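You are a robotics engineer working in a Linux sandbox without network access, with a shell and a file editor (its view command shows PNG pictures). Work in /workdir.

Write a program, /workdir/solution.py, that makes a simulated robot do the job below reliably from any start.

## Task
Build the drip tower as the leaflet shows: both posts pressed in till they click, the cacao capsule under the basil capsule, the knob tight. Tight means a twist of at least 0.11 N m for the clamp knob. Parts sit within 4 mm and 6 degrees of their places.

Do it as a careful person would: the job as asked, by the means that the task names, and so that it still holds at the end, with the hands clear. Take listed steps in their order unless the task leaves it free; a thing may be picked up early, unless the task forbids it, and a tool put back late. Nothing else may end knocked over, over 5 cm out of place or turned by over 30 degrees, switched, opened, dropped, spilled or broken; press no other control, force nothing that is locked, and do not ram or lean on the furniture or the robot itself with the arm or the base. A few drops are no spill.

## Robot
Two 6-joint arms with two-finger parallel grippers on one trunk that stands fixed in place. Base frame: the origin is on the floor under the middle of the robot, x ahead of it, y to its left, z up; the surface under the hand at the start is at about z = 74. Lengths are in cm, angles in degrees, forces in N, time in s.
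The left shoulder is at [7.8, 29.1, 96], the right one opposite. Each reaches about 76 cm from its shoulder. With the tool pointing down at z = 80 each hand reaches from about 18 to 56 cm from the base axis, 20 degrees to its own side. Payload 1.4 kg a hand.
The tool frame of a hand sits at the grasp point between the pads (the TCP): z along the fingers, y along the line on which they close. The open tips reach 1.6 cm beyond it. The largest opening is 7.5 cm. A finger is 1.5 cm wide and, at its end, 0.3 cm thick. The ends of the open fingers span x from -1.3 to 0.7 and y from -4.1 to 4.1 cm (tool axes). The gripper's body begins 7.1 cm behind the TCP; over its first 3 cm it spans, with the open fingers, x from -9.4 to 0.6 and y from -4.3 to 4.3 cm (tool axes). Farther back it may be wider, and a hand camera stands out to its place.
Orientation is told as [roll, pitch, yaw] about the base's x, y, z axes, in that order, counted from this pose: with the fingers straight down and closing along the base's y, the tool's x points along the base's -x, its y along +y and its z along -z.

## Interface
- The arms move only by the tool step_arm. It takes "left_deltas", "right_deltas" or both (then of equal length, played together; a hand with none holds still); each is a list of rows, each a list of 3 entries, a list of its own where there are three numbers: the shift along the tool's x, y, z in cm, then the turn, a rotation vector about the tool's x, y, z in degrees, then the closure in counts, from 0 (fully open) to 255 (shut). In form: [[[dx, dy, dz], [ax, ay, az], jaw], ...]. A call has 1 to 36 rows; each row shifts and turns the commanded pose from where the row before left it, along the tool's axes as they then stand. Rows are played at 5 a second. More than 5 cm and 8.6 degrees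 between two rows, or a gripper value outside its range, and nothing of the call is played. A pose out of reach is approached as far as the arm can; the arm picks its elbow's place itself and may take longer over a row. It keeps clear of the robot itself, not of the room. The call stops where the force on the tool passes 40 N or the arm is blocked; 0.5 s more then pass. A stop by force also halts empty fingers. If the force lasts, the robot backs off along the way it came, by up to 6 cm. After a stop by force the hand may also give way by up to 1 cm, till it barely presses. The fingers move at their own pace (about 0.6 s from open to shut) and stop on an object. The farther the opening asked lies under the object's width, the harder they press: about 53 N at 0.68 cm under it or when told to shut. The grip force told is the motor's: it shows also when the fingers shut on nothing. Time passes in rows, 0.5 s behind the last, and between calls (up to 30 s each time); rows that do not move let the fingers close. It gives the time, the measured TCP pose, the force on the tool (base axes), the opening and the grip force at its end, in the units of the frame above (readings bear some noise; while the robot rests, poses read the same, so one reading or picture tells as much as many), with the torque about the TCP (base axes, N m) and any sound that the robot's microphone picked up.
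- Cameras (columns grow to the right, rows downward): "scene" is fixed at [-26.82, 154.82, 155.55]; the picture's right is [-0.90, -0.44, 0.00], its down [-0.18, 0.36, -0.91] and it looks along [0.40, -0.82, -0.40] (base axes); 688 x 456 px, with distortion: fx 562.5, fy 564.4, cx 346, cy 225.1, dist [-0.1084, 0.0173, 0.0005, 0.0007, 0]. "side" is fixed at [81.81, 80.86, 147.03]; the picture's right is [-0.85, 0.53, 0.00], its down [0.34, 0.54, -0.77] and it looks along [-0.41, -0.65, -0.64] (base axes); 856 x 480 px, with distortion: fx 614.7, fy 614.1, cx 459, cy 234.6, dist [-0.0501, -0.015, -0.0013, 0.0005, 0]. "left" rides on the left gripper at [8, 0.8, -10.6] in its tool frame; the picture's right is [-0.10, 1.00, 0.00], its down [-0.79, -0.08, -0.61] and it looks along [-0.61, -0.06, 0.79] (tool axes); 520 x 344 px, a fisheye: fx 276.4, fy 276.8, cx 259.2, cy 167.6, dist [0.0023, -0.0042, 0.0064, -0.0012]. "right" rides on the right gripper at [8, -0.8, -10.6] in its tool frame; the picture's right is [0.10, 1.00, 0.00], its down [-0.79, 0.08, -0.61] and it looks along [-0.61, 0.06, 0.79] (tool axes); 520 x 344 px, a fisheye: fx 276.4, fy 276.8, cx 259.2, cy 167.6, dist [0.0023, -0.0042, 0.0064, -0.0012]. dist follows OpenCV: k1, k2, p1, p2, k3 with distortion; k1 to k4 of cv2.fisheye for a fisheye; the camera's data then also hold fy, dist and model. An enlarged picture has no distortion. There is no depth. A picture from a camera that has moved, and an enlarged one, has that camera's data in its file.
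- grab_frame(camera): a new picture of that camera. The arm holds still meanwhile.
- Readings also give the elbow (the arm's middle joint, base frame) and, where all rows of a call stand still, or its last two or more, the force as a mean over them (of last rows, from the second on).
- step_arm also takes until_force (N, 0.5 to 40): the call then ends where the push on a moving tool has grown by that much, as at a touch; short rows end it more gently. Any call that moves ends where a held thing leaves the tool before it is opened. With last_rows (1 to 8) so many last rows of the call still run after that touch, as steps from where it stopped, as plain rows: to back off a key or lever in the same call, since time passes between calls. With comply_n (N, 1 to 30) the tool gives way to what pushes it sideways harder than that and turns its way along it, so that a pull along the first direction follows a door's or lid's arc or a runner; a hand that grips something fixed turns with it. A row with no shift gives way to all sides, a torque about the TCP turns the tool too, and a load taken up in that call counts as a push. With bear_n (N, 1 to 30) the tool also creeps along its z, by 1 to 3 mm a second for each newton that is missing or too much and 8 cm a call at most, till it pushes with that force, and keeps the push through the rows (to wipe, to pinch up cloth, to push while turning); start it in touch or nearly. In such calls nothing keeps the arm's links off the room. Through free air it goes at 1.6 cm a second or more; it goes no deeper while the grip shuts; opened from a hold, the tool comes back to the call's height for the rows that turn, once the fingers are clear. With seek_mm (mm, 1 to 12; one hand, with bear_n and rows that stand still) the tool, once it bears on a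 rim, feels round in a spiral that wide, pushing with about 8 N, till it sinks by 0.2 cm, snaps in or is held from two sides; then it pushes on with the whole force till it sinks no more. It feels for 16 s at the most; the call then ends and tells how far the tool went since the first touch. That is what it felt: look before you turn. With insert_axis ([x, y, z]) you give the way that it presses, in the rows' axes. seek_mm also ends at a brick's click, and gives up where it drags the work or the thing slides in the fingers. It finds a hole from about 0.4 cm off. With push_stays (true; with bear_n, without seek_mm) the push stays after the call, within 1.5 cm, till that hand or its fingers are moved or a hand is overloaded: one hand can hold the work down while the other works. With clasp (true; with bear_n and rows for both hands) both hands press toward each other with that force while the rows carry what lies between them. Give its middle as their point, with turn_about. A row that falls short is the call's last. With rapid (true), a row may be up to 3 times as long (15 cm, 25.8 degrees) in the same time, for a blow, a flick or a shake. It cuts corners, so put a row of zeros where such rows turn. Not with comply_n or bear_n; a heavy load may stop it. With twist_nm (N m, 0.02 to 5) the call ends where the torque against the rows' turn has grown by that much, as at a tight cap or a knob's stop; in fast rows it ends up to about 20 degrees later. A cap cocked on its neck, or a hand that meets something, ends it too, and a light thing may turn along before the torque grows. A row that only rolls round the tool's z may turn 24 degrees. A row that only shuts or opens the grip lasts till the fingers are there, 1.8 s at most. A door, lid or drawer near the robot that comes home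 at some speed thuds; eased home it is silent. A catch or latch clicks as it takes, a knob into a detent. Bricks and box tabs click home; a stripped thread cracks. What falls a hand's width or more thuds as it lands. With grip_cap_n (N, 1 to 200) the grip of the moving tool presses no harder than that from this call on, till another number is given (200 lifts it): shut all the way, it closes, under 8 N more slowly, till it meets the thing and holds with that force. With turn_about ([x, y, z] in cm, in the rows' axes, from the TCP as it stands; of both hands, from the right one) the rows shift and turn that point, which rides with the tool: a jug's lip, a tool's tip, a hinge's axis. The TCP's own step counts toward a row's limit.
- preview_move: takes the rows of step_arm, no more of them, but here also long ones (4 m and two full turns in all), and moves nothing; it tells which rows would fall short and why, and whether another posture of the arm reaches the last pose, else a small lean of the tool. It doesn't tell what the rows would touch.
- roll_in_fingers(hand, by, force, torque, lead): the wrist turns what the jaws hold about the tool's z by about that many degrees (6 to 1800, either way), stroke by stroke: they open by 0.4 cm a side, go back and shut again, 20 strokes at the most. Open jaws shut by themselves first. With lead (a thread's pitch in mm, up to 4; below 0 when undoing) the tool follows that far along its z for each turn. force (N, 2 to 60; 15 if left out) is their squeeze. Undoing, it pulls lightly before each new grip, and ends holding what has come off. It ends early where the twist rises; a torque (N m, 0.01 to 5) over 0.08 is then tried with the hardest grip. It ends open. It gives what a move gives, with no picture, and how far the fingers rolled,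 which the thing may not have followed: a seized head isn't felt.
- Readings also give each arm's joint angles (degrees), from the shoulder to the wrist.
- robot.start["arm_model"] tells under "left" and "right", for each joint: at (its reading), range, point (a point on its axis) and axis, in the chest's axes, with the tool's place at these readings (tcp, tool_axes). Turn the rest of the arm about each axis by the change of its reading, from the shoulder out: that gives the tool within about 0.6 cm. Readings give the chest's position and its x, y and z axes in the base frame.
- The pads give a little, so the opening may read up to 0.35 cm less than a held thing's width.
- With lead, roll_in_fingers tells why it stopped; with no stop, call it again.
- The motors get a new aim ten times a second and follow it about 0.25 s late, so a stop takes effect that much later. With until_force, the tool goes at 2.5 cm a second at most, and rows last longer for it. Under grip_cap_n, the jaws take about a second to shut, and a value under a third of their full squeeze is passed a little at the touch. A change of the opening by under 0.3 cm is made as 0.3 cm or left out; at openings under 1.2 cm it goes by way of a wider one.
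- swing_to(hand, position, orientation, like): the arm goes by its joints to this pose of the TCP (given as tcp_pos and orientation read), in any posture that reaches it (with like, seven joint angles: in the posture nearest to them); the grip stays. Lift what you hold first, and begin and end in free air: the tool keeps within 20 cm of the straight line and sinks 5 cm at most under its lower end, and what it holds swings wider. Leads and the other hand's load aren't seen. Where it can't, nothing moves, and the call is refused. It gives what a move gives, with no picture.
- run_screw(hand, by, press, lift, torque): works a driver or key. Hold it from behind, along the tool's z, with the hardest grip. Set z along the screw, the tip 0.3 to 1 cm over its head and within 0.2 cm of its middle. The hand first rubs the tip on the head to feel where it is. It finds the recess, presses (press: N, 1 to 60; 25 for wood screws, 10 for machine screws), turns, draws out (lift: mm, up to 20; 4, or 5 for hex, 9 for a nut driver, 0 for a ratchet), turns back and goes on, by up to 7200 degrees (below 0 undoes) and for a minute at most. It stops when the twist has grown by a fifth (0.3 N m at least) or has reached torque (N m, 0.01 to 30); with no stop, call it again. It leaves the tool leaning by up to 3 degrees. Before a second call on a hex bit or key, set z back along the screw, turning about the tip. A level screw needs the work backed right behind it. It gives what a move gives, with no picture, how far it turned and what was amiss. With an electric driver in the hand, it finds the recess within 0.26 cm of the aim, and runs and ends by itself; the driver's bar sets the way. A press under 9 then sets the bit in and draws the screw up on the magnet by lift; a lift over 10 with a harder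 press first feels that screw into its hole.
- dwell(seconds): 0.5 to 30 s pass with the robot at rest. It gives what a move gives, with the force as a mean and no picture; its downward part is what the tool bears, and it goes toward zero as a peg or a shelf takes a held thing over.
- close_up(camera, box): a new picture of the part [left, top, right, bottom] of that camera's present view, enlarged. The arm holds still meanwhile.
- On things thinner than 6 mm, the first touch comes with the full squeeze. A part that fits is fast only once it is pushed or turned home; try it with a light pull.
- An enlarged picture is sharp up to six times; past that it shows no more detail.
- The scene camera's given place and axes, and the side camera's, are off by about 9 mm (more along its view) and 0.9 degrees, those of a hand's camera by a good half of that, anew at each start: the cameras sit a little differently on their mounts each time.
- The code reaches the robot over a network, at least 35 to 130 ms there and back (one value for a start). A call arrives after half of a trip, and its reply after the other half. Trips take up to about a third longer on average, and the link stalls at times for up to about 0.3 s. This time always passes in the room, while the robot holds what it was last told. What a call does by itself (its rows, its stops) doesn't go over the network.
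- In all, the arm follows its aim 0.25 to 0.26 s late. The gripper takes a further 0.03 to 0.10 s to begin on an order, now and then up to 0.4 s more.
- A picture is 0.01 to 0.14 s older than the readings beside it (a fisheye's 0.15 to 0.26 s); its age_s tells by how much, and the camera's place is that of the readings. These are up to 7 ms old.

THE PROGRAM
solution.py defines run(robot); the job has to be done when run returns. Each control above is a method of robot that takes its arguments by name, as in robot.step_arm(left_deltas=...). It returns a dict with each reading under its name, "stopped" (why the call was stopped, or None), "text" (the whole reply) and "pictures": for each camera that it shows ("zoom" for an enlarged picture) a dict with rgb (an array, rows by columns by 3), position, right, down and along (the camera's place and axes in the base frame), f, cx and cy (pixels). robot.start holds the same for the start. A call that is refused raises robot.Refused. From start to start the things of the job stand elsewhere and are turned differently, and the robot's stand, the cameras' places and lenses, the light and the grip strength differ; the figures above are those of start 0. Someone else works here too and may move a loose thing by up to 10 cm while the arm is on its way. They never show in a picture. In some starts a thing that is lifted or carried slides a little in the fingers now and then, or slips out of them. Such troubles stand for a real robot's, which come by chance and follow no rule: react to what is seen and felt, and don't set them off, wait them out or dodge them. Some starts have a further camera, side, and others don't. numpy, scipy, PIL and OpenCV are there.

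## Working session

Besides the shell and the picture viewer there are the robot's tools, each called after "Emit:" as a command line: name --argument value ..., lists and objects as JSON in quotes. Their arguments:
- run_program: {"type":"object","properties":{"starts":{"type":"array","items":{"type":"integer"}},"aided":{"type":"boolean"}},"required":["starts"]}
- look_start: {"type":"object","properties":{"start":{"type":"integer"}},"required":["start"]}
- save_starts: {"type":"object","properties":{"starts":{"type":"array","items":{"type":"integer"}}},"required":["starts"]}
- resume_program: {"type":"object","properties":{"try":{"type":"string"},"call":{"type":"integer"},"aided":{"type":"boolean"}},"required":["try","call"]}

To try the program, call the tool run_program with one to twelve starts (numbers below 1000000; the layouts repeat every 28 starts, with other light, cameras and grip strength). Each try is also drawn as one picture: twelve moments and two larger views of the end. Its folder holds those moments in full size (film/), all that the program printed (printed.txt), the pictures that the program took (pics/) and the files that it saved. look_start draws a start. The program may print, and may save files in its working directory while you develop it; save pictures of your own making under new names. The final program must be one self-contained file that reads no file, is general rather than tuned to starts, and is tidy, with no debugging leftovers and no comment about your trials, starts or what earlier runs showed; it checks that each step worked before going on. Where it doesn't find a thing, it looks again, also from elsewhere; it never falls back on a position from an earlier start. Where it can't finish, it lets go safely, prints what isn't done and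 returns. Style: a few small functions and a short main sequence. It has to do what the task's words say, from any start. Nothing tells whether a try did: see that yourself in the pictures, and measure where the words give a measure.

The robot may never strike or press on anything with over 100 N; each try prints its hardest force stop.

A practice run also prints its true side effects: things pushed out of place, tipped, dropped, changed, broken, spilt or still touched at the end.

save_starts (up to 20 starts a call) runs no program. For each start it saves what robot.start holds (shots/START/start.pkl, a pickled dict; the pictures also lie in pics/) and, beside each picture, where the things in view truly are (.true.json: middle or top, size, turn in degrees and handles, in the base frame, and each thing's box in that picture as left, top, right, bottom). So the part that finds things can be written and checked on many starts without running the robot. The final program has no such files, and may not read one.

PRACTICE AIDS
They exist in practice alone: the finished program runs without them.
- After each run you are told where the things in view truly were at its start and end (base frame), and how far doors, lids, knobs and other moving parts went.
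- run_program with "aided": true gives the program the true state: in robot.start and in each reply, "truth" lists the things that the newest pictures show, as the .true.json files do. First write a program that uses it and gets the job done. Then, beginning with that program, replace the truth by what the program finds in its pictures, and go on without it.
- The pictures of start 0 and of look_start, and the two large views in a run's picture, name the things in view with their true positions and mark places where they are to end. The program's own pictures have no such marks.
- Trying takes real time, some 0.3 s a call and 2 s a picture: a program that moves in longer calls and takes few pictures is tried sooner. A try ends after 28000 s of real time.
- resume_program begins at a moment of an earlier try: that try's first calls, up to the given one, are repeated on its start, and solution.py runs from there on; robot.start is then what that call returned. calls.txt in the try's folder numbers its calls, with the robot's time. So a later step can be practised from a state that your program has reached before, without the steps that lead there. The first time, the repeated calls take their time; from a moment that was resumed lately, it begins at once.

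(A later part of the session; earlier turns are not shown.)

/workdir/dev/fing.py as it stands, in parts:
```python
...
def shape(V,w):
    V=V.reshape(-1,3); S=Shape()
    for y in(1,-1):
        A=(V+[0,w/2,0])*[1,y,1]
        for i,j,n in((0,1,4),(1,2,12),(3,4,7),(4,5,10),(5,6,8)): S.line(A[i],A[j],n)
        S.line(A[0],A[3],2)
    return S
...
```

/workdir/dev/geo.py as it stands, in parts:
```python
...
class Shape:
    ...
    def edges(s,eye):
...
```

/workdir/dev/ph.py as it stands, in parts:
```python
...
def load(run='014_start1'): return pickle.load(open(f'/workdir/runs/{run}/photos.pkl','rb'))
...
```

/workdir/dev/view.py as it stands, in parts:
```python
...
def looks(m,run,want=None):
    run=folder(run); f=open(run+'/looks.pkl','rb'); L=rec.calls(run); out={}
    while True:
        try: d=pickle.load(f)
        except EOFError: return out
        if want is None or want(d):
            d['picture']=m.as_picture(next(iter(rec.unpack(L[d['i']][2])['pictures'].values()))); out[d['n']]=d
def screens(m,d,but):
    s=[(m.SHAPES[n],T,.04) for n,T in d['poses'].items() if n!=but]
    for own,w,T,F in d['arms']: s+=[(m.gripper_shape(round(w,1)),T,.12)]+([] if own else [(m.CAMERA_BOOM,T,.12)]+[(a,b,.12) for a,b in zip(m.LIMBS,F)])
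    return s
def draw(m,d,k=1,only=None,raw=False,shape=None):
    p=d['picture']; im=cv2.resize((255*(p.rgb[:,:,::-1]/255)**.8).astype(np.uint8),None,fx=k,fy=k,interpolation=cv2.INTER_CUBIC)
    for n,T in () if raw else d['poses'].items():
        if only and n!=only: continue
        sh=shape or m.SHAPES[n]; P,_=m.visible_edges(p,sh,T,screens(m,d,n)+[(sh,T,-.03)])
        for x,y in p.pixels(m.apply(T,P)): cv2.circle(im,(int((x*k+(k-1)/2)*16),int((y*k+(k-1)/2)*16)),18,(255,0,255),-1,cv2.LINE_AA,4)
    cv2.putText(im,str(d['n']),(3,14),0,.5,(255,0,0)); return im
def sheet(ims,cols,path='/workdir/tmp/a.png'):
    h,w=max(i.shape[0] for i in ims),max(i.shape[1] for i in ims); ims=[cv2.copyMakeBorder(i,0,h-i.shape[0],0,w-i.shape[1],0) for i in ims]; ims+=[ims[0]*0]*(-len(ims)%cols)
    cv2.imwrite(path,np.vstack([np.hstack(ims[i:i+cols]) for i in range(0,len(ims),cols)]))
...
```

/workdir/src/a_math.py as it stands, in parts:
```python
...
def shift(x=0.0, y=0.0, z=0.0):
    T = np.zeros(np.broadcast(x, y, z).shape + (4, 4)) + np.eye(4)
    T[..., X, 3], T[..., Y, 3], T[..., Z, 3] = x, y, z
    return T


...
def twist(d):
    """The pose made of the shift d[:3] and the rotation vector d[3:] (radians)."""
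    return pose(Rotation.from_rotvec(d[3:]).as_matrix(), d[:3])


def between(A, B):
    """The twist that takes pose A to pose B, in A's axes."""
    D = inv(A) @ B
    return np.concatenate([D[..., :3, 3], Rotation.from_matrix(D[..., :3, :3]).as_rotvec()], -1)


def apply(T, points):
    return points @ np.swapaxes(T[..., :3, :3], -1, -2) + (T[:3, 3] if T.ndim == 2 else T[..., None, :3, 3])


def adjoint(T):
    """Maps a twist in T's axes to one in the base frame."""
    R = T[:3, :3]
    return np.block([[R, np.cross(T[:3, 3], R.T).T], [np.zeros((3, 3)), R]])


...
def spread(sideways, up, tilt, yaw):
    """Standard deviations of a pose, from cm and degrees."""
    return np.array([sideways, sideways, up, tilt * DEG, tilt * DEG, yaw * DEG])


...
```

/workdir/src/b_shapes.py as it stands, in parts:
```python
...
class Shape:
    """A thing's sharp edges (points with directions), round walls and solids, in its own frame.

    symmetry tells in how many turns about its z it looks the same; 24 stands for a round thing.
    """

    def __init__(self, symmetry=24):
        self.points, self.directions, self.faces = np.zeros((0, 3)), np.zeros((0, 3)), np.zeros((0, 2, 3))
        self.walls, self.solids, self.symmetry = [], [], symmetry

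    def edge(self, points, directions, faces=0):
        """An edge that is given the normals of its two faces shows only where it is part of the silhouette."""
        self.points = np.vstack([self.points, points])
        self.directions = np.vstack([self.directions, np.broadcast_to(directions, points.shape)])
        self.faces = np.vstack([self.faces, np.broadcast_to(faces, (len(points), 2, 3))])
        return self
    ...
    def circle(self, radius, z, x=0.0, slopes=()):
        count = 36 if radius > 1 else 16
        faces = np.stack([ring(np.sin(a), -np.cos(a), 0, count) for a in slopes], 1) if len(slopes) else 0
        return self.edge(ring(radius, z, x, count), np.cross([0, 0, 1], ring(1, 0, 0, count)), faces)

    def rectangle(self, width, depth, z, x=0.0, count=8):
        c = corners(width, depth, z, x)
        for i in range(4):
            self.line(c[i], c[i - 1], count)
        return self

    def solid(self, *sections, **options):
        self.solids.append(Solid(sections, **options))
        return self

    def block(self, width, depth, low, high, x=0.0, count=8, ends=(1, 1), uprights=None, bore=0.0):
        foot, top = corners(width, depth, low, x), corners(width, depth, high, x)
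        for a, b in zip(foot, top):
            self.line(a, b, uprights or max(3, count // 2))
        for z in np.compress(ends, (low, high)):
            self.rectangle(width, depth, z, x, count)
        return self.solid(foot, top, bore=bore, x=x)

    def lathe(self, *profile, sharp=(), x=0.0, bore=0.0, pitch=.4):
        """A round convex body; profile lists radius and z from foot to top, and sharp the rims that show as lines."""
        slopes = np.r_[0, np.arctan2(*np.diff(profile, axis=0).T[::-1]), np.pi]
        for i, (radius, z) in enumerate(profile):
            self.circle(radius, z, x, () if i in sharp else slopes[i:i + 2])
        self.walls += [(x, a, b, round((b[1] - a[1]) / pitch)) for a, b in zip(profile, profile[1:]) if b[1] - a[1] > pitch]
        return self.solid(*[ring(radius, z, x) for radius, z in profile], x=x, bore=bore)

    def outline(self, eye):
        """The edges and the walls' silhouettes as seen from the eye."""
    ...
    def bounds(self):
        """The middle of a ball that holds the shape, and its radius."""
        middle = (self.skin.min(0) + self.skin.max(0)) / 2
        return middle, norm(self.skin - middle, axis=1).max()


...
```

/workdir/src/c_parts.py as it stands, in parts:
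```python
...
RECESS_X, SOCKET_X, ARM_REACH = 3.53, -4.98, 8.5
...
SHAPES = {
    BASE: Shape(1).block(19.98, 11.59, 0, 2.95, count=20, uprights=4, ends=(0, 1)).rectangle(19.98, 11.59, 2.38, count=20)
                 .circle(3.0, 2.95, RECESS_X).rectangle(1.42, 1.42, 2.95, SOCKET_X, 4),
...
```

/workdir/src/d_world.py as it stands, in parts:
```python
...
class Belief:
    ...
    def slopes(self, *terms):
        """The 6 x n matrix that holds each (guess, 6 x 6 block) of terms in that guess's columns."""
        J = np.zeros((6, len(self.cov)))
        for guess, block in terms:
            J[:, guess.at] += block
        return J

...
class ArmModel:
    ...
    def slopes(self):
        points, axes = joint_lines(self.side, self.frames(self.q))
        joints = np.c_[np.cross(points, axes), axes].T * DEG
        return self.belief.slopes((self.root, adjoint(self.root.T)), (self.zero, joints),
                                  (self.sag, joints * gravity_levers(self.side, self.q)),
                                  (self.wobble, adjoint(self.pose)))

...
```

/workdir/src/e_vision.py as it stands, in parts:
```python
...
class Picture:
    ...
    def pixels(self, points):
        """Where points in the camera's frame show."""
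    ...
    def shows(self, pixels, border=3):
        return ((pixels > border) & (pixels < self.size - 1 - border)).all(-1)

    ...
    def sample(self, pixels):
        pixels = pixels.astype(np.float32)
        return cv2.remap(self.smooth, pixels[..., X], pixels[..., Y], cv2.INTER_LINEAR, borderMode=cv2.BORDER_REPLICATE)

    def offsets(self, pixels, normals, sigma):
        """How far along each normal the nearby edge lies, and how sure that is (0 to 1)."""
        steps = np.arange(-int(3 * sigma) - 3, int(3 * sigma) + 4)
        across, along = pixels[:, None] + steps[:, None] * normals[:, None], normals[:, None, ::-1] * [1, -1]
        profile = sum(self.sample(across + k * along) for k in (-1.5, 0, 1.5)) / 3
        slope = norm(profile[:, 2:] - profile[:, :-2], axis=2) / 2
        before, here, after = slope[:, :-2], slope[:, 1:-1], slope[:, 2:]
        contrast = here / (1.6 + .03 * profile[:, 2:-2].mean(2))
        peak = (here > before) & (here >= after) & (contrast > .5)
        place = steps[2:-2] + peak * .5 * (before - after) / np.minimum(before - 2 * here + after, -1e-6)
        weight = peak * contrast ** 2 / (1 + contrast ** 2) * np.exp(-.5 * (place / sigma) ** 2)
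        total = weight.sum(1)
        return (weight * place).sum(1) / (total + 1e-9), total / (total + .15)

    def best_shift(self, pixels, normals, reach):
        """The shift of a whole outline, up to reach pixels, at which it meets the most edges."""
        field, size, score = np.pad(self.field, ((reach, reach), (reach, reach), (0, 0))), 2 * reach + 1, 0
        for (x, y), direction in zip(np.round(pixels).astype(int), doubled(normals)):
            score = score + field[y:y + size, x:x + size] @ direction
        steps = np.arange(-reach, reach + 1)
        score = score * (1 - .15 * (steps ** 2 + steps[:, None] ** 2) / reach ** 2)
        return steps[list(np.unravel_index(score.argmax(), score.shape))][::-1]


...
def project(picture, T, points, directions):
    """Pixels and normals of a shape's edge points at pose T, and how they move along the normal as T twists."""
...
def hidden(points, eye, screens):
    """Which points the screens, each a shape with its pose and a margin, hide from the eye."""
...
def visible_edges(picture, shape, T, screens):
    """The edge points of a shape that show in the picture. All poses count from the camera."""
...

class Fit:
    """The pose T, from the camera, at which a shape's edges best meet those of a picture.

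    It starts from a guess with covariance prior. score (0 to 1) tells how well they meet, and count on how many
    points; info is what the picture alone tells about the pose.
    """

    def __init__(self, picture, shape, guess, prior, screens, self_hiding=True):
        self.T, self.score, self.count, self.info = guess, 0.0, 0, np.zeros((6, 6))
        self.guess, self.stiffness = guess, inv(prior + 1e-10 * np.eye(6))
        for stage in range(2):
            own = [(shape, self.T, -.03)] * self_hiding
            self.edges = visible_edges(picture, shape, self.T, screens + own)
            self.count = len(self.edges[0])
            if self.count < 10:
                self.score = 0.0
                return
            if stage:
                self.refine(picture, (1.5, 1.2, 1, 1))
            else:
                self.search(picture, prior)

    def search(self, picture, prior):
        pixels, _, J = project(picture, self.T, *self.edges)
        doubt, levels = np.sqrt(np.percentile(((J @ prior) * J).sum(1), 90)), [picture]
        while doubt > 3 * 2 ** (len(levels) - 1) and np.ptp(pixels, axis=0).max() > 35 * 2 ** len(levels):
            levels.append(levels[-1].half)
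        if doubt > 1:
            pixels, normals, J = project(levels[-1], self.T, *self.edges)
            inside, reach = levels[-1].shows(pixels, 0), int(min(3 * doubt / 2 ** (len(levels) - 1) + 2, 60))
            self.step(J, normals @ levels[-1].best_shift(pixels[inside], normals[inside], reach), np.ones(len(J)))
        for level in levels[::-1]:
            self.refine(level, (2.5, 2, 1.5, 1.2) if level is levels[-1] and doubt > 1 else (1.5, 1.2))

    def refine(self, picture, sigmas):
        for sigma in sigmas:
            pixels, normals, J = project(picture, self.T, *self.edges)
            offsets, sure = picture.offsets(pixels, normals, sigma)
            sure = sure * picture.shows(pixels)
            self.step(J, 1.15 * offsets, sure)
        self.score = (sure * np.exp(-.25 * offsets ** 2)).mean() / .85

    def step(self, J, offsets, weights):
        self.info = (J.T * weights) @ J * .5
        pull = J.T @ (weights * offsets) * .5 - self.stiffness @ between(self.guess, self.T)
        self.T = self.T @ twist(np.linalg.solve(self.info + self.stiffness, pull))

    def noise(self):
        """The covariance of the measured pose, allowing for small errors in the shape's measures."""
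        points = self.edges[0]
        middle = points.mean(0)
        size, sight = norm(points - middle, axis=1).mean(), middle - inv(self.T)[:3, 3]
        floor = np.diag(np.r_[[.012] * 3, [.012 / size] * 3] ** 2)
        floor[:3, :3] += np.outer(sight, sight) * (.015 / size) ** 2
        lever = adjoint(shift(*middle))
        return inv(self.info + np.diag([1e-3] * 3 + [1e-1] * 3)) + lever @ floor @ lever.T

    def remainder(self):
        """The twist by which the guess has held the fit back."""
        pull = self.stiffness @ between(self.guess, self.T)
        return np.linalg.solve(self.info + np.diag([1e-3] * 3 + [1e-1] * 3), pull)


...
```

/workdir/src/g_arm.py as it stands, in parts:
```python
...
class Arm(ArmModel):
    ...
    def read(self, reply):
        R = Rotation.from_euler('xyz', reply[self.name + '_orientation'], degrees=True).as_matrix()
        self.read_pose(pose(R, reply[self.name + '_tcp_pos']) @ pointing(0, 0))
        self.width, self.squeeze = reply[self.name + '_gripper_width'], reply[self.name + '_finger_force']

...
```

View /workdir/tmp/a.png

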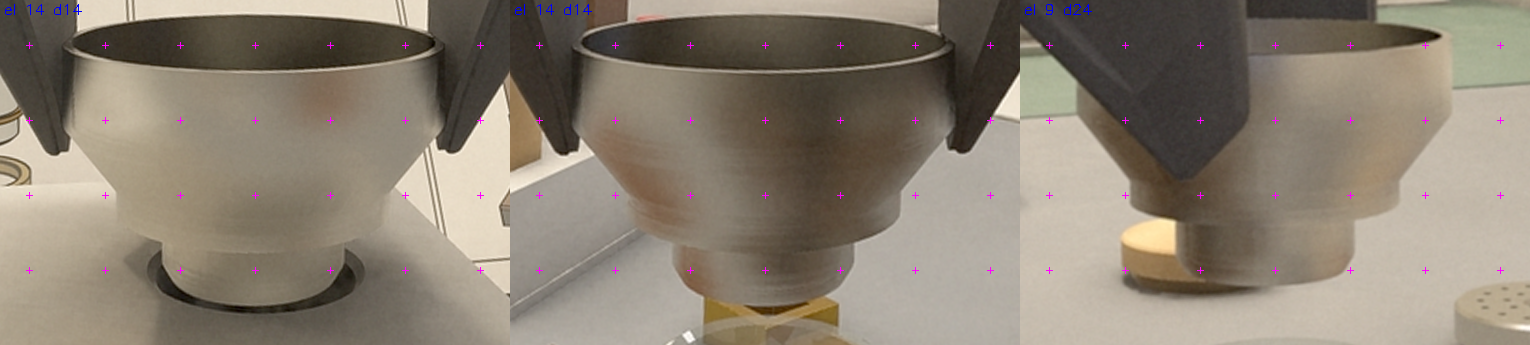

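```bash
cd /workdir/dev; export OMP_NUM_THREADS=1 OPENBLAS_NUM_THREADS=1; cat > sba.py <<'E'
"""dev: bundle adjustment of a part's measures over recorded looks"""
import view,numpy as np,sys,cv2
np.set_printoptions(precision=3,suppress=True,linewidth=220,legacy='1.25')
m=view.lib.load(); S=m.Shape; CACHE={}
def get(run):
    if run not in CACHE: CACHE[run]=view.looks(m,run)
    return CACHE[run]
def adjust(name,make,p0,groups,sig=.1,show=True,k=1,cols=4,wide=(.25,3),refit=True):
    """groups: (run, calls); the looks of a group show the part at one place (in the hand or on the table)"""
    p0=np.array(p0,float); p=p0.copy(); sig=np.broadcast_to(sig,p.shape); V=[]
    for g,(run,calls) in enumerate(groups):
        D=get(run); first=D[calls[0]]
        def anchor(d):
            if name in d['held']: return min(d['arms'],key=lambda a:np.linalg.norm((m.inv(a[2])@d['poses'][name])[:3,3]))[2]
            return d['poses'][m.BASE]
        G=m.inv(anchor(first))@first['poses'][name]
        for n in calls: d=dict(D[n]); d['poses']=dict(d['poses']); V.append((g,d,anchor(d)@G))
    n=len(p); N=n+6*len(groups)+6*len(V); x=np.zeros(N)
    W=1/np.r_[np.maximum(sig,1e-5),np.tile(m.spread(wide[0],wide[0],wide[1],wide[1]),len(groups)),np.tile(m.spread(.05,.05,.15,.15),len(V))]**2
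    def pose(i): g,d,T=V[i]; return T@m.twist(x[n+6*g:n+6*g+6]+x[N-6*len(V)+6*i:][:6])
    for it,(lev,sg) in enumerate([(2,2.5)]*3+[(2,1.5)]*2+[(1,2)]*3+[(1,1.5)]*2+[(0,2)]*3+[(0,1.2)]*6):
        A=np.diag(W); b=-W*x; sh=make(*(p0+x[:n])); shs=[make(*(p0+x[:n]+1e-5*e)) for e in np.eye(n)]; sc=[]
        for i,(g,d,_) in enumerate(V):
            T=pose(i); d['poses'][name]=T; pic=d['picture']
            for _ in range(lev): pic=pic.half
            eye=m.inv(T)[:3,3]; P,Dn=sh.outline(eye); sight=(P-eye)/np.linalg.norm(P-eye,axis=1)[:,None]
            keep=pic.shows(pic.pixels(m.apply(T,P)))&(np.abs((sight*Dn).sum(1))<.97)&~m.hidden(m.apply(T,P),np.zeros(3),view.screens(m,d,name)+[(sh,T,-.03)])
            if keep.sum()<8: sc.append(0); continue
            px,nr,Jp=m.project(pic,T,P[keep],Dn[keep]); off,w=pic.offsets(px,nr,sg); J=np.zeros((len(px),N))
            for j,s2 in enumerate(shs):
                P2=s2.outline(eye)[0]
                if len(P2)==len(P): J[:,j]=((P2-P)[keep]*Jp[:,:3]).sum(1)*1e5
            J[:,n+6*g:n+6*g+6]=Jp; J[:,N-6*len(V)+6*i:][:,:6]=Jp
            A+=(J.T*w)@J; b+=J.T@(w*off*1.15); sc.append((w*np.exp(-.25*off**2)).mean()/.85)
        x+=np.linalg.solve(A,b)
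    sd=np.sqrt(np.diag(m.inv(A))[:n]); p=p0+x[:n]
    print(name,' '.join(f'{a}={v:.3f}({1000*s:.0f})' for a,v,s in zip(make.__code__.co_varnames,p,sd)),'\n   scores',np.round(sc,2))
    if show: view.sheet([view.draw(m,d,k,name,shape=make(*p)) for _,d,_ in V][:show if show>1 else 99],cols)
    return p
E
cat > s1.py <<'E'
from sba import *
A,B='013_start1','014_start1'
w=sys.argv[1]
if 'flask' in w: adjust(m.FLASK,lambda r,c,cz,z1,rn,z2,h:S().lathe((r-c,0),(r,cz),(r,z1),(rn,z2)).lathe((rn,z2),(rn,h),sharp=[1]),[2.88,.2,.2,3.6,1.6,5.35,6.5],[(B,[210,213,217]),(B,[194,197]),(A,[211,212]),(A,[355,356]),(A,[380,381])],[.05,.05,.05,.1,.05,.1,.02],8,.75)
if 'funnel' in w: adjust(m.FUNNEL,lambda r0,z0,r1,z1,r2,z2,r3,z3,h:S().lathe((r0,0),(r1,z0),(r1,z1)).lathe((r2,z1),(r2,z2)).lathe((r2,z2),(r3,z3),(r3,h),sharp=[2]),[1.0,.3,1.2,.88,1.8,1.2,2.5,2.15,3.1],[(A,[380,381,376]),(A,[361,365]),(A,[418,419]),(B,[231,235])],[.1]*8+[.02],8,.75)
if 'glass' in w: adjust(m.GLASS,lambda r,c,zb,h,fl,f0,f1,n0,n1,nz:S().lathe((n0,0),(n1,nz),(n1,zb)).lathe((r-c,zb),(r,zb+c),(r,h),sharp=[2]).lathe((fl,f0),(fl,f1),sharp=(0,1),bore=r).circle(r+.02,f1),[2.62,.3,.9,6.9,3.0,3.3,3.7,.22,.5,.65],[(B,[258,261,264]),(B,[239,243]),(B,[249]),(B,[268])],[.05,.1,.1,.03,.02,.3,.3,.05,.05,.1],8,.75,wide=(.5,4))
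E
python3 s1.py flask
```

```text
small flask r=2.836(4) c=0.248(32) cz=0.182(18) z1=3.557(16) rn=1.430(3) z2=5.693(14) h=6.480(13) 
   scores [0.66 0.55 0.58 0.7  0.59 0.52 0.49 0.74 0.58 0.71 0.59]
```

View /workdir/tmp/a.png

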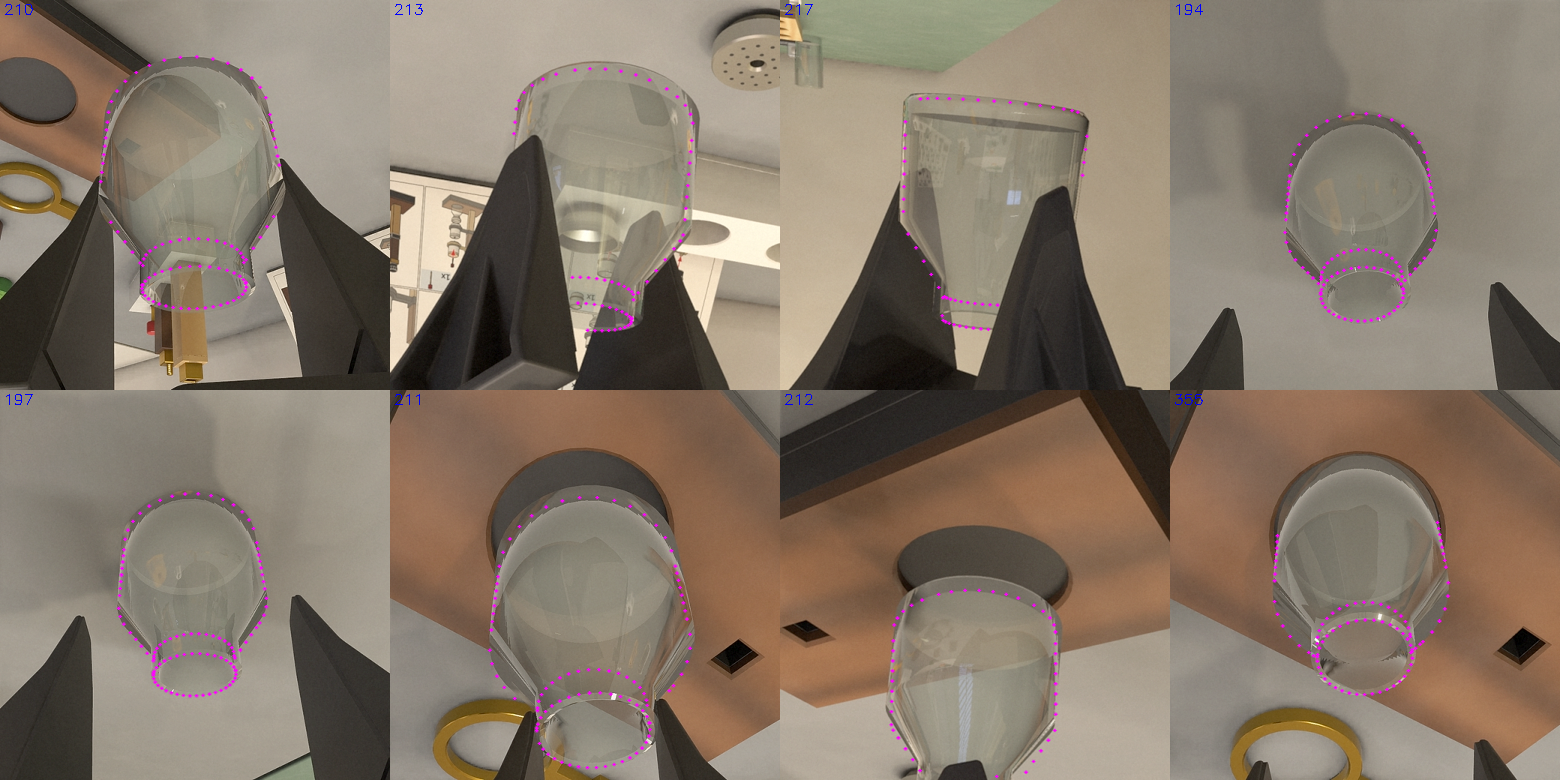

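```bash
cd /workdir; export OMP_NUM_THREADS=1 OPENBLAS_NUM_THREADS=1; cp -r src tmp/src_before_fit; python3 - <<'E'
p='src/e_vision.py'; s=open(p).read()
a=s.index("    def offsets("); b=s.index("    def best_shift(")
s=s[:a]+'''    def crossings(self, pixels, normals, reach, faint):
        """How far along each normal the clearest edges within reach lie, and how clear they are (0 to 1)."""
        steps = np.arange(-reach - 2, reach + 3)
        across, along = pixels[:, None] + steps[:, None] * normals[:, None], normals[:, None, ::-1] * [1, -1]
        before, middle, after = (self.sample(across + k * along) for k in (-2, 0, 2))
        profile = (before + middle + after) / 3
        slope = norm(profile[:, 2:] - profile[:, :-2], axis=2) / 2
        left, here, right = slope[:, :-2], slope[:, 1:-1], slope[:, 2:]
        contrast = here / (faint * (1.6 + .03 * profile[:, 2:-2].mean(2)) + .25 * norm(after - before, axis=2)[:, 2:-2])
        peak = (here > left) & (here >= right) & (contrast > .5) & self.shows(across[:, 2:-2])
        places = steps[2:-2] + peak * .5 * (left - right) / np.minimum(left - 2 * here + right, -1e-6)
        clear = peak * contrast ** 2 / (1 + contrast ** 2)
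        best = np.argsort(-clear, axis=1)[:, :2 + reach // 3]
        return np.take_along_axis(places, best, 1), np.take_along_axis(clear, best, 1)

'''+s[b:]
a=s.index("class Fit:"); b=s.index("    def noise(")
s=s[:a]+'''class Fit:
    """The pose T, from the camera, at which a shape's edges best meet those of a picture.

    It starts from a guess with covariance prior. score (0 to 1) tells how well they meet, and count on how many
    points; info is what the picture alone tells about the pose.
    """
    STARTS = np.random.default_rng(0).normal(size=(64, 6)) * np.linspace(0, 1.6, 64)[:, None]

    def __init__(self, picture, shape, guess, prior, screens, self_hiding=True):
        self.T, self.score, self.count, self.info = guess, 0.0, 0, np.zeros((6, 6))
        self.guess, self.stiffness, self.faint = guess, inv(prior + 1e-10 * np.eye(6)), shape.faint
        for stage in range(2):
            own = [(shape, self.T, -.03)] * self_hiding
            self.edges = visible_edges(picture, shape, self.T, screens + own)
            self.count = len(self.edges[0])
            if self.count < 10:
                self.score = 0.0
                return
            if stage:
                self.refine(picture, 3, 64)
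                self.refine(picture, 0, 1)
            else:
                self.search(picture, prior)

    def search(self, picture, prior):
        """Finds the shape roughly, in a picture as coarse as the doubt calls for."""
        pixels, _, J = project(picture, self.T, *self.edges)
        doubt = np.sqrt(np.percentile(((J @ prior) * J).sum(1), 90))
        while doubt > 5 and np.ptp(pixels, axis=0).max() > 70:
            picture, pixels, doubt = picture.half, pixels / 2, doubt / 2
        if doubt > 2:
            pixels, normals, J = project(picture, self.T, *self.edges)
            inside = picture.shows(pixels, 0)
            offsets = normals @ picture.best_shift(pixels[inside], normals[inside], int(min(3 * doubt + 2, 60)))
            self.T = self.T @ twist(np.linalg.solve(J.T @ J + self.stiffness, J.T @ offsets))
            self.refine(picture, 3, 32)

    def refine(self, picture, scatter, starts):
        """Lets the edges settle from several starts, scattered by up to so many pixels, and keeps the best end."""
        pixels, normals, J = project(picture, self.T, *self.edges)
        places, clear = picture.crossings(pixels, normals, 4 + 3 * scatter, self.faint)
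        gone = between(self.guess, self.T)
        moves = self.STARTS[:starts] @ np.linalg.cholesky(inv(self.stiffness + J.T @ J / len(J) / (scatter ** 2 + .01))).T
        for sigma in (2, 2, 1.5, 1.2, 1, 1, 1)[3 * (starts == 1):]:
            shifts = moves @ J.T
            gaps = places - shifts[..., None]
            weights = clear * np.exp(-.5 * (gaps / sigma) ** 2)
            total = weights.sum(2)
            sure, offsets = total / (total + .15), (weights * gaps).sum(2) / (total + 1e-9)
            info = .5 * (J.T * sure[:, None]) @ J
            pull = .55 * (sure * offsets) @ J - (gone + moves) @ self.stiffness
            moves = moves + np.linalg.solve(info + self.stiffness, pull[..., None])[..., 0]
        scores = (sure * np.exp(-.25 * offsets ** 2)).mean(1) / .85
        best = np.argmax(scores - .004 * (((gone + moves) @ self.stiffness) * (gone + moves)).sum(1))
        self.T, self.score, self.info = self.T @ twist(moves[best]), scores[best], info[best]

'''+s[b:]
open(p,'w').write(s)
p='src/b_shapes.py'; s=open(p).read()
s=s.replace('''    symmetry tells in how many turns about its z it looks the same; 24 stands for a round thing.
    """

    def __init__(self, symmetry=24):''','''    symmetry tells in how many turns about its z it looks the same; 24 stands for a round thing.
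    faint scales the contrast that is asked of its edges.
    """

    def __init__(self, symmetry=24, faint=1.0):''').replace("self.walls, self.solids, self.symmetry = [], [], symmetry","self.walls, self.solids, self.symmetry, self.faint = [], [], symmetry, faint")
s=s.replace('''        for i, (radius, z) in enumerate(profile):
            self.circle(radius, z, x, () if i in sharp else slopes[i:i + 2])''','''        for i, (radius, z) in enumerate(profile):
            if i not in joined:
                self.circle(radius, z, x, () if i in sharp else slopes[i:i + 2])''').replace("sharp=(), x=0.0","sharp=(), joined=(), x=0.0")
s=s.replace('''"""A round convex body; profile lists radius and z from foot to top, and sharp the rims that show as lines."""''','''"""A round convex body; profile lists its rims (radius, z) upward. Sharp ones show as lines, joined ones never."""''')
open(p,'w').write(s)
p='dev/sba.py'; s=open(p).read()
s=s.replace("off,w=pic.offsets(px,nr,sg);","pl,cl=pic.crossings(px,nr,int(3*sg)+1,sh.faint); ww=cl*np.exp(-.5*(pl/sg)**2); tt=ww.sum(1); off,w=(ww*pl).sum(1)/(tt+1e-9),tt/(tt+.15);")
s=s.replace("""        for n in calls: d=dict(D[n]); d['poses']=dict(d['poses']); V.append((g,d,anchor(d)@G))""","""        sh=make(*p); C=np.diag(m.spread(wide[0],wide[0],wide[1],wide[1])**2); L=m.adjoint(m.shift(*sh.bounds[0])); C=L@C@L.T; floor=np.diag(m.spread(.06,.06,.2,.2)**2)
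        for n in calls:
            d=D[n]; f=m.Fit(d['picture'],sh,anchor(d)@G,C+floor,view.screens(m,d,name))
            if f.count>=10: K=C@m.inv(C+floor+f.noise()); G=G@m.twist(K@(m.between(anchor(d)@G,f.T)+f.remainder())); C=C-K@C
            if verbose: print(n,f'{f.score:.2f}',end='; ')
        for n in calls: d=dict(D[n]); d['poses']=dict(d['poses']); V.append((g,d,anchor(d)@G))""").replace("refit=True","verbose=True,coarse=True")
s=s.replace("enumerate([(2,2.5)]*3+[(2,1.5)]*2+[(1,2)]*3+[(1,1.5)]*2+[(0,2)]*3+[(0,1.2)]*6)","enumerate(([(1,2)]*3+[(1,1.5)]*2)*coarse+[(0,2)]*3+[(0,1.2)]*6)")
open(p,'w').write(s)
p='dev/s1.py'; s=open(p).read()
s=s.replace("S().lathe((r-c,0),(r,cz),(r,z1),(rn,z2)).lathe((rn,z2),(rn,h),sharp=[1]),[2.88,.2,.2,3.6,1.6,5.35,6.5]","S(faint=.4).lathe((r-c,0),(r,cz),(r,z1),(rn,z2),joined=[3]).lathe((rn,z2),(rn,h),sharp=[1],joined=[0]).circle(ri,h),[2.89,.2,.2,3.6,1.58,5.4,6.5,1.38]").replace("r,c,cz,z1,rn,z2,h:","r,c,cz,z1,rn,z2,h,ri:").replace("[.05,.05,.05,.1,.05,.1,.02],8,.75","[.02,.05,.05,.1,.05,.1,.02,.05],8,.75,coarse=0")
open(p,'w').write(s)
E
cd dev; python3 s1.py flask
```

```text
210 0.61; 213 0.51; 217 0.71; 194 0.86; 197 0.81; 211 0.83; 212 0.94; 355 0.81; 356 0.69; 380 0.76; 381 0.63; small flask r=2.880(4) c=0.171(22) cz=0.202(17) z1=3.622(14) rn=1.596(3) z2=5.400(17) h=6.516(12) ri=1.332(3) 
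   scores [0.69 0.57 0.8  0.95 0.91 0.92 0.95 0.95 0.79 0.9  0.77]
```

View /workdir/tmp/a.png

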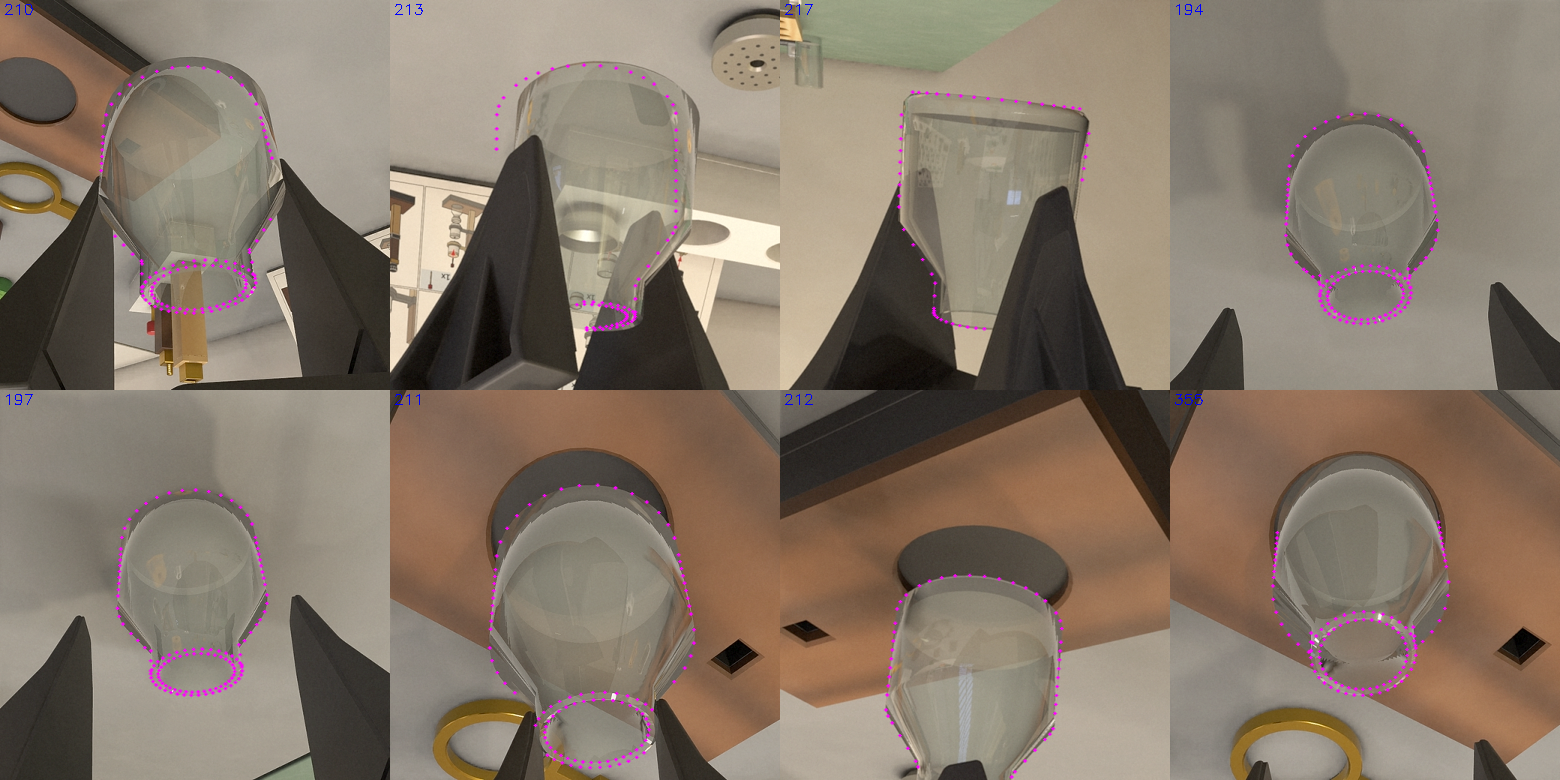

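```bash
cd /workdir; export OMP_NUM_THREADS=1 OPENBLAS_NUM_THREADS=1; python3 - <<'E'
p='src/b_shapes.py'; s=open(p).read()
s=s.replace("count = 36 if radius > 1 else 16","count = 4 * int(3 + 2.3 * radius)")
open(p,'w').write(s)
p='dev/sba.py'; s=open(p).read()
s=s.replace("f=m.Fit(d['picture'],sh,anchor(d)@G,C+floor,view.screens(m,d,name))","""f=heavy(d,name,sh,anchor(d)@G,C+floor)""")
s=s.replace("def adjust(","""rng=np.random.default_rng(0)
def heavy(d,name,sh,T,C,n=12):
    f=m.Fit(d['picture'],sh,T,C,view.screens(m,d,name))
    if f.count<10: return f
    best=(f.score,f.T,f.info)
    for k in range(n):
        f.T=best[1] if k%2 else T; f.refine(d['picture'],[8,5,12][k%3],64); f.STARTS=rng.normal(size=(64,6))
        f.edges=m.visible_edges(d['picture'],sh,f.T,view.screens(m,d,name)+[(sh,f.T,-.03)])
        if len(f.edges[0])<10: break
        f.refine(d['picture'],3,64); f.refine(d['picture'],0,1)
        if f.score>best[0]: best=(f.score,f.T,f.info)
    f.score,f.T,f.info=best; return f
def adjust(""")
s=s.replace("    if show:","""    import pickle,os; R=pickle.load(open('/workdir/tmp/ref.pkl','rb')) if os.path.exists('/workdir/tmp/ref.pkl') else {}
    R[name]=[(groups[g][0],d['n'],d['poses'][name],s) for (g,d,_),s in zip(V,sc)]; pickle.dump(R,open('/workdir/tmp/ref.pkl','wb'))
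    if show:""")
open(p,'w').write(s)
p='src/c_parts.py'; s=open(p).read()
s=s.replace("ends=(0, 1)).rectangle(19.98","ends=(0, 1), bore=3.0, at=RECESS_X).rectangle(19.98")
open(p,'w').write(s)
p='src/b_shapes.py'; s=open(p).read()
s=s.replace("uprights=None, bore=0.0):","uprights=None, bore=0.0, at=0.0):").replace("return self.solid(foot, top, bore=bore, x=x)","return self.solid(foot, top, bore=bore, x=at)")
open(p,'w').write(s)
p='dev/s1.py'; s=open(p).read()
s=s.replace("S().lathe((r0,0),(r1,z0),(r1,z1)).lathe((r2,z1),(r2,z2)).lathe((r2,z2),(r3,z3),(r3,h),sharp=[2])","S().lathe((r0,0),(r1,z0),(r1,z1),joined=[2]).lathe((r2,z1),(r2,z2),joined=[1]).lathe((r2,z2),(r3,z3),(r3,h),sharp=[2],joined=[0])")
s=s.replace("S().lathe((n0,0),(n1,nz),(n1,zb)).lathe((r-c,zb),(r,zb+c),(r,h),sharp=[2]).lathe((fl,f0),(fl,f1),sharp=(0,1),bore=r).circle(r+.02,f1)","S(faint=.5).lathe((n0,0),(n1,nz),(n1,zb),joined=[2]).lathe((r-c,zb),(r,zb+c),(r,h),sharp=[2]).lathe((fl,f0),(fl,f1),bore=r).circle(r+.02,f1).circle(r+.02,f0)")
open(p,'w').write(s)
E
cd dev; python3 s1.py flask,funnel,glass
```

```text
210 0.81; 213 0.73; 217 0.93; 194 0.88; 197 0.82; 211 0.85; 212 0.94; 355 0.86; 356 0.73; 380 0.84; 381 0.65; small flask r=2.884(4) c=0.145(20) cz=0.186(17) z1=3.622(15) rn=1.595(3) z2=5.401(17) h=6.518(12) ri=1.328(3) 
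   scores [0.91 0.7  0.86 0.95 0.9  0.89 0.94 0.94 0.82 0.92 0.78]
380 0.82; 381 0.70; 376 0.75; 361 0.85; 365 0.86; 418 0.85; 419 0.67; 231 0.84; 235 0.86; drip funnel r0=1.056(14) z0=0.275(86) r1=1.195(8) z1=0.904(9) r2=1.780(9) z2=1.194(17) r3=2.492(6) z3=2.110(14) h=3.112(9) 
   scores [0.92 0.8  0.84 0.89 0.9  0.91 0.78 0.9  0.9 ]
258 0.68; 261 0.64; 264 0.71; 239 0.77; 243 0.74; 249 0.67; 268 0.69; infusion glass r=2.594(6) c=0.274(16) zb=0.897(12) h=6.894(16) fl=2.991(7) f0=3.408(12) f1=3.882(13) n0=0.198(20) n1=0.508(36) nz=0.635(75) 
   scores [0.91 0.92 0.95 0.95 0.96 0.93 0.9 ]
```

View /workdir/tmp/a.png

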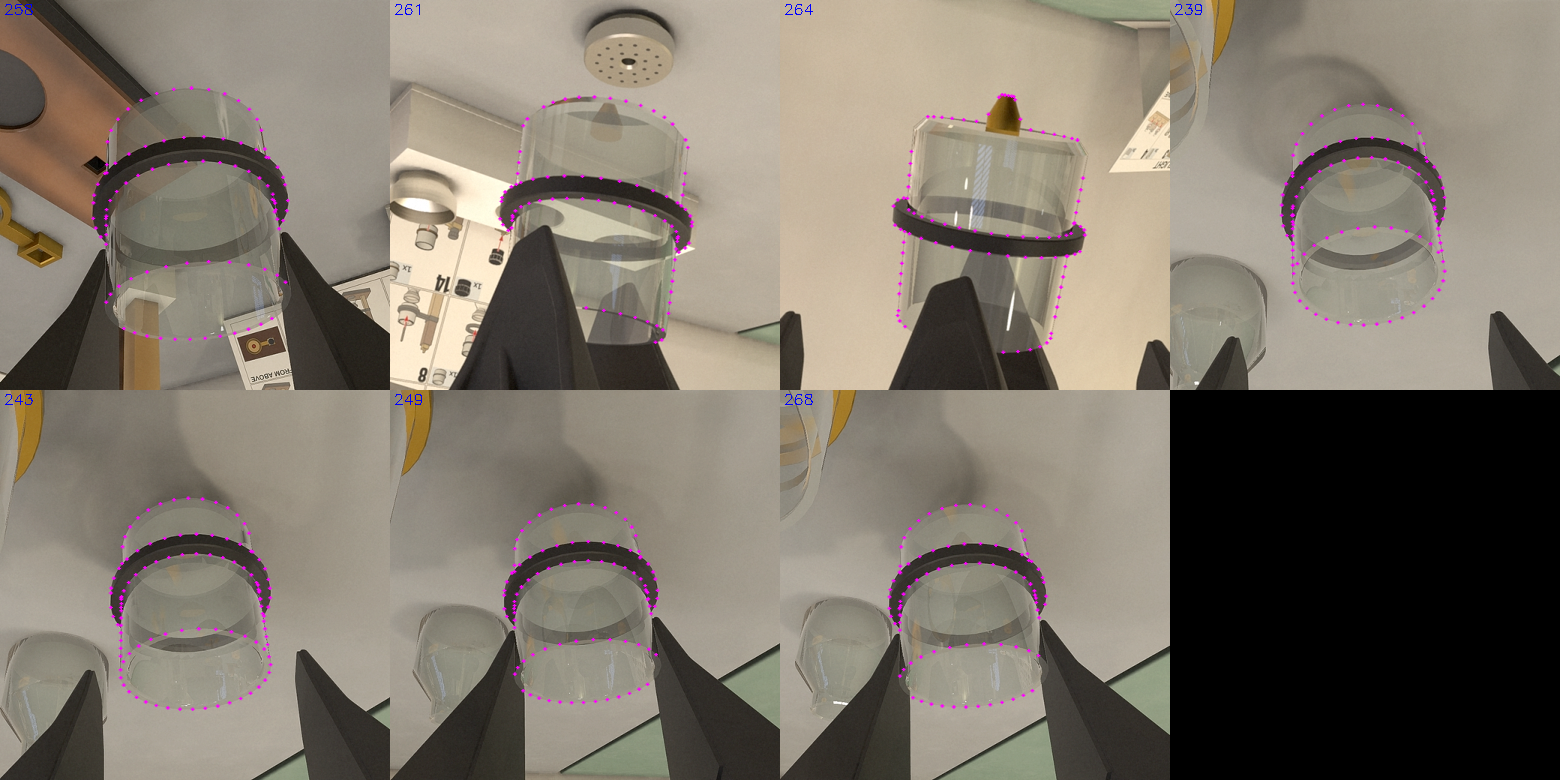

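```bash
cd /workdir/dev; export OMP_NUM_THREADS=1 OPENBLAS_NUM_THREADS=1; cat > s2.py <<'E'
from sba import *
import shutil
A,B='013_start1','014_start1'; out=[]
def go(*a,**k):
    adjust(*a,show=4,k=.75,**k); out.append(cv2.imread('/workdir/tmp/a.png'))
go(m.FILTER,lambda r,c,z,rs,h,c2:S().lathe((r-c,0),(r,c),(r,z-c2),(r-c2,z)).lathe((rs,z),(rs,h-.3),joined=[0,1]).lathe((rs,h-.3),(rs-.15,h),joined=[0]),[2.2,.1,.5,.3,7.3,.1],[(B,[295,298,301]),(B,[279,282]),(B,[287,305])],[.02,.05,.05,.02,.05,.05])
go(m.CACAO,lambda r,c,cz,h,rh,rb,rr:S().lathe((r-c,0),(r,cz),(r,h)).circle(rh,h).circle(rb,0).circle(rr,h),[2.2,.15,.2,2.2,.37,.57,2.05],[(B,[332,335,338]),(B,[316,319]),(B,[324,342])],[.02]+[.05]*6)
go(m.SPREADER,lambda r0,z0,r1,z1,r,c,h,rh:S(faint=.7).lathe((r0,0),(r1,z0),(r1,z1),joined=[2]).lathe((r,z1),(r,h-c),(r-c,h),sharp=[1]).circle(rh,h),[2.1,.25,2.25,.65,2.65,.12,1.6,.5],[(B,[371,374,378]),(B,[353,357]),(B,[363,382])],[.05,.05,.05,.05,.02,.05,.03,.05])
go(m.KNOB,lambda r,z1,r2,c,h,rb:S().lathe((r,0),(r,z1),joined=[1]).lathe((r2-c,z1),(r2,z1+c),(r2,h-c),(r2-c,h)).circle(rb,0),[1.4,1.3,1.55,.1,2.6,.48],[(B,[414,417,420]),(B,[397,400]),(B,[406,424])],[.03,.05,.05,.05,.02,.05])
go(m.NEEDLE,lambda r0,z0,r,z1,r2,c,h:S().lathe((r0,0),(r,z0),(r,z1),joined=[2]).lathe((r2-c,z1),(r2,z1+c),(r2,h-c),(r2-c,h)),[.05,.6,.22,6.5,.87,.08,8.0],[(B,[456,459,462]),(B,[440,443]),(B,[448,466])],[.05,.1,.03,.2,.05,.05,.2])
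view.sheet([o[45:345] for o in out],1)
E
python3 s2.py; python3 - <<'E'
import rec
L=rec.calls('/workdir/runs/014_start1'); print([t for t in L[265][2]['truth'] if 'needle' in t['name']])
E
```

```text
295 0.96; 298 0.88; 301 0.98; 279 0.99; 282 0.98; 287 0.99; 305 0.99; stem filter r=2.197(8) c=0.176(26) z=0.503(14) rs=0.295(2) h=7.196(30) c2=0.141(28) 
   scores [0.92 0.85 0.99 0.99 0.96 0.99 0.99]
332 0.73; 335 0.85; 338 0.94; 316 0.66; 319 0.72; 324 0.81; 342 0.83; cacao capsule r=2.170(5) c=0.139(20) cz=0.142(13) h=2.156(10) rh=0.395(3) rb=0.585(20) rr=1.992(5) 
   scores [0.99 0.97 0.99 0.73 0.69 0.97 0.96]
371 0.59; 374 0.72; 378 0.75; 353 0.68; 357 0.68; 363 0.61; 382 0.60; drip spreader r0=2.081(14) z0=0.574(14) r1=2.629(8) z1=0.593(11) r=2.640(6) c=0.091(4) h=1.589(11) rh=0.561(3) 
   scores [0.93 0.92 0.88 0.93 0.97 0.91 0.89]
414 0.71; 417 0.77; 420 0.97; 397 0.62; 400 0.58; 406 0.74; 424 0.78; clamp knob r=1.388(4) z1=1.238(17) r2=1.567(5) c=0.152(16) h=2.584(13) rb=0.499(25) 
   scores [0.65 0.92 0.98 0.63 0.66 0.8  0.78]
456 0.89; 459 0.62; 462 0.73; 440 0.89; 443 0.86; 448 0.90; 466 0.81; valve needle r0=0.061(11) z0=0.600(100) r=0.242(2) z1=6.409(19) r2=0.874(6) c=0.093(19) h=7.999(22) 
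   scores [0.97 0.95 0.94 0.98 0.98 0.96 0.82]
[{'name': 'valve needle', 'centre': [44.0, -4.5, 93.8], 'size': [1.8, 1.8, 8.0], 'yaw': -46.0, 'tilt': 2, 'foot_top_z': [89.8, 97.9]}]
```

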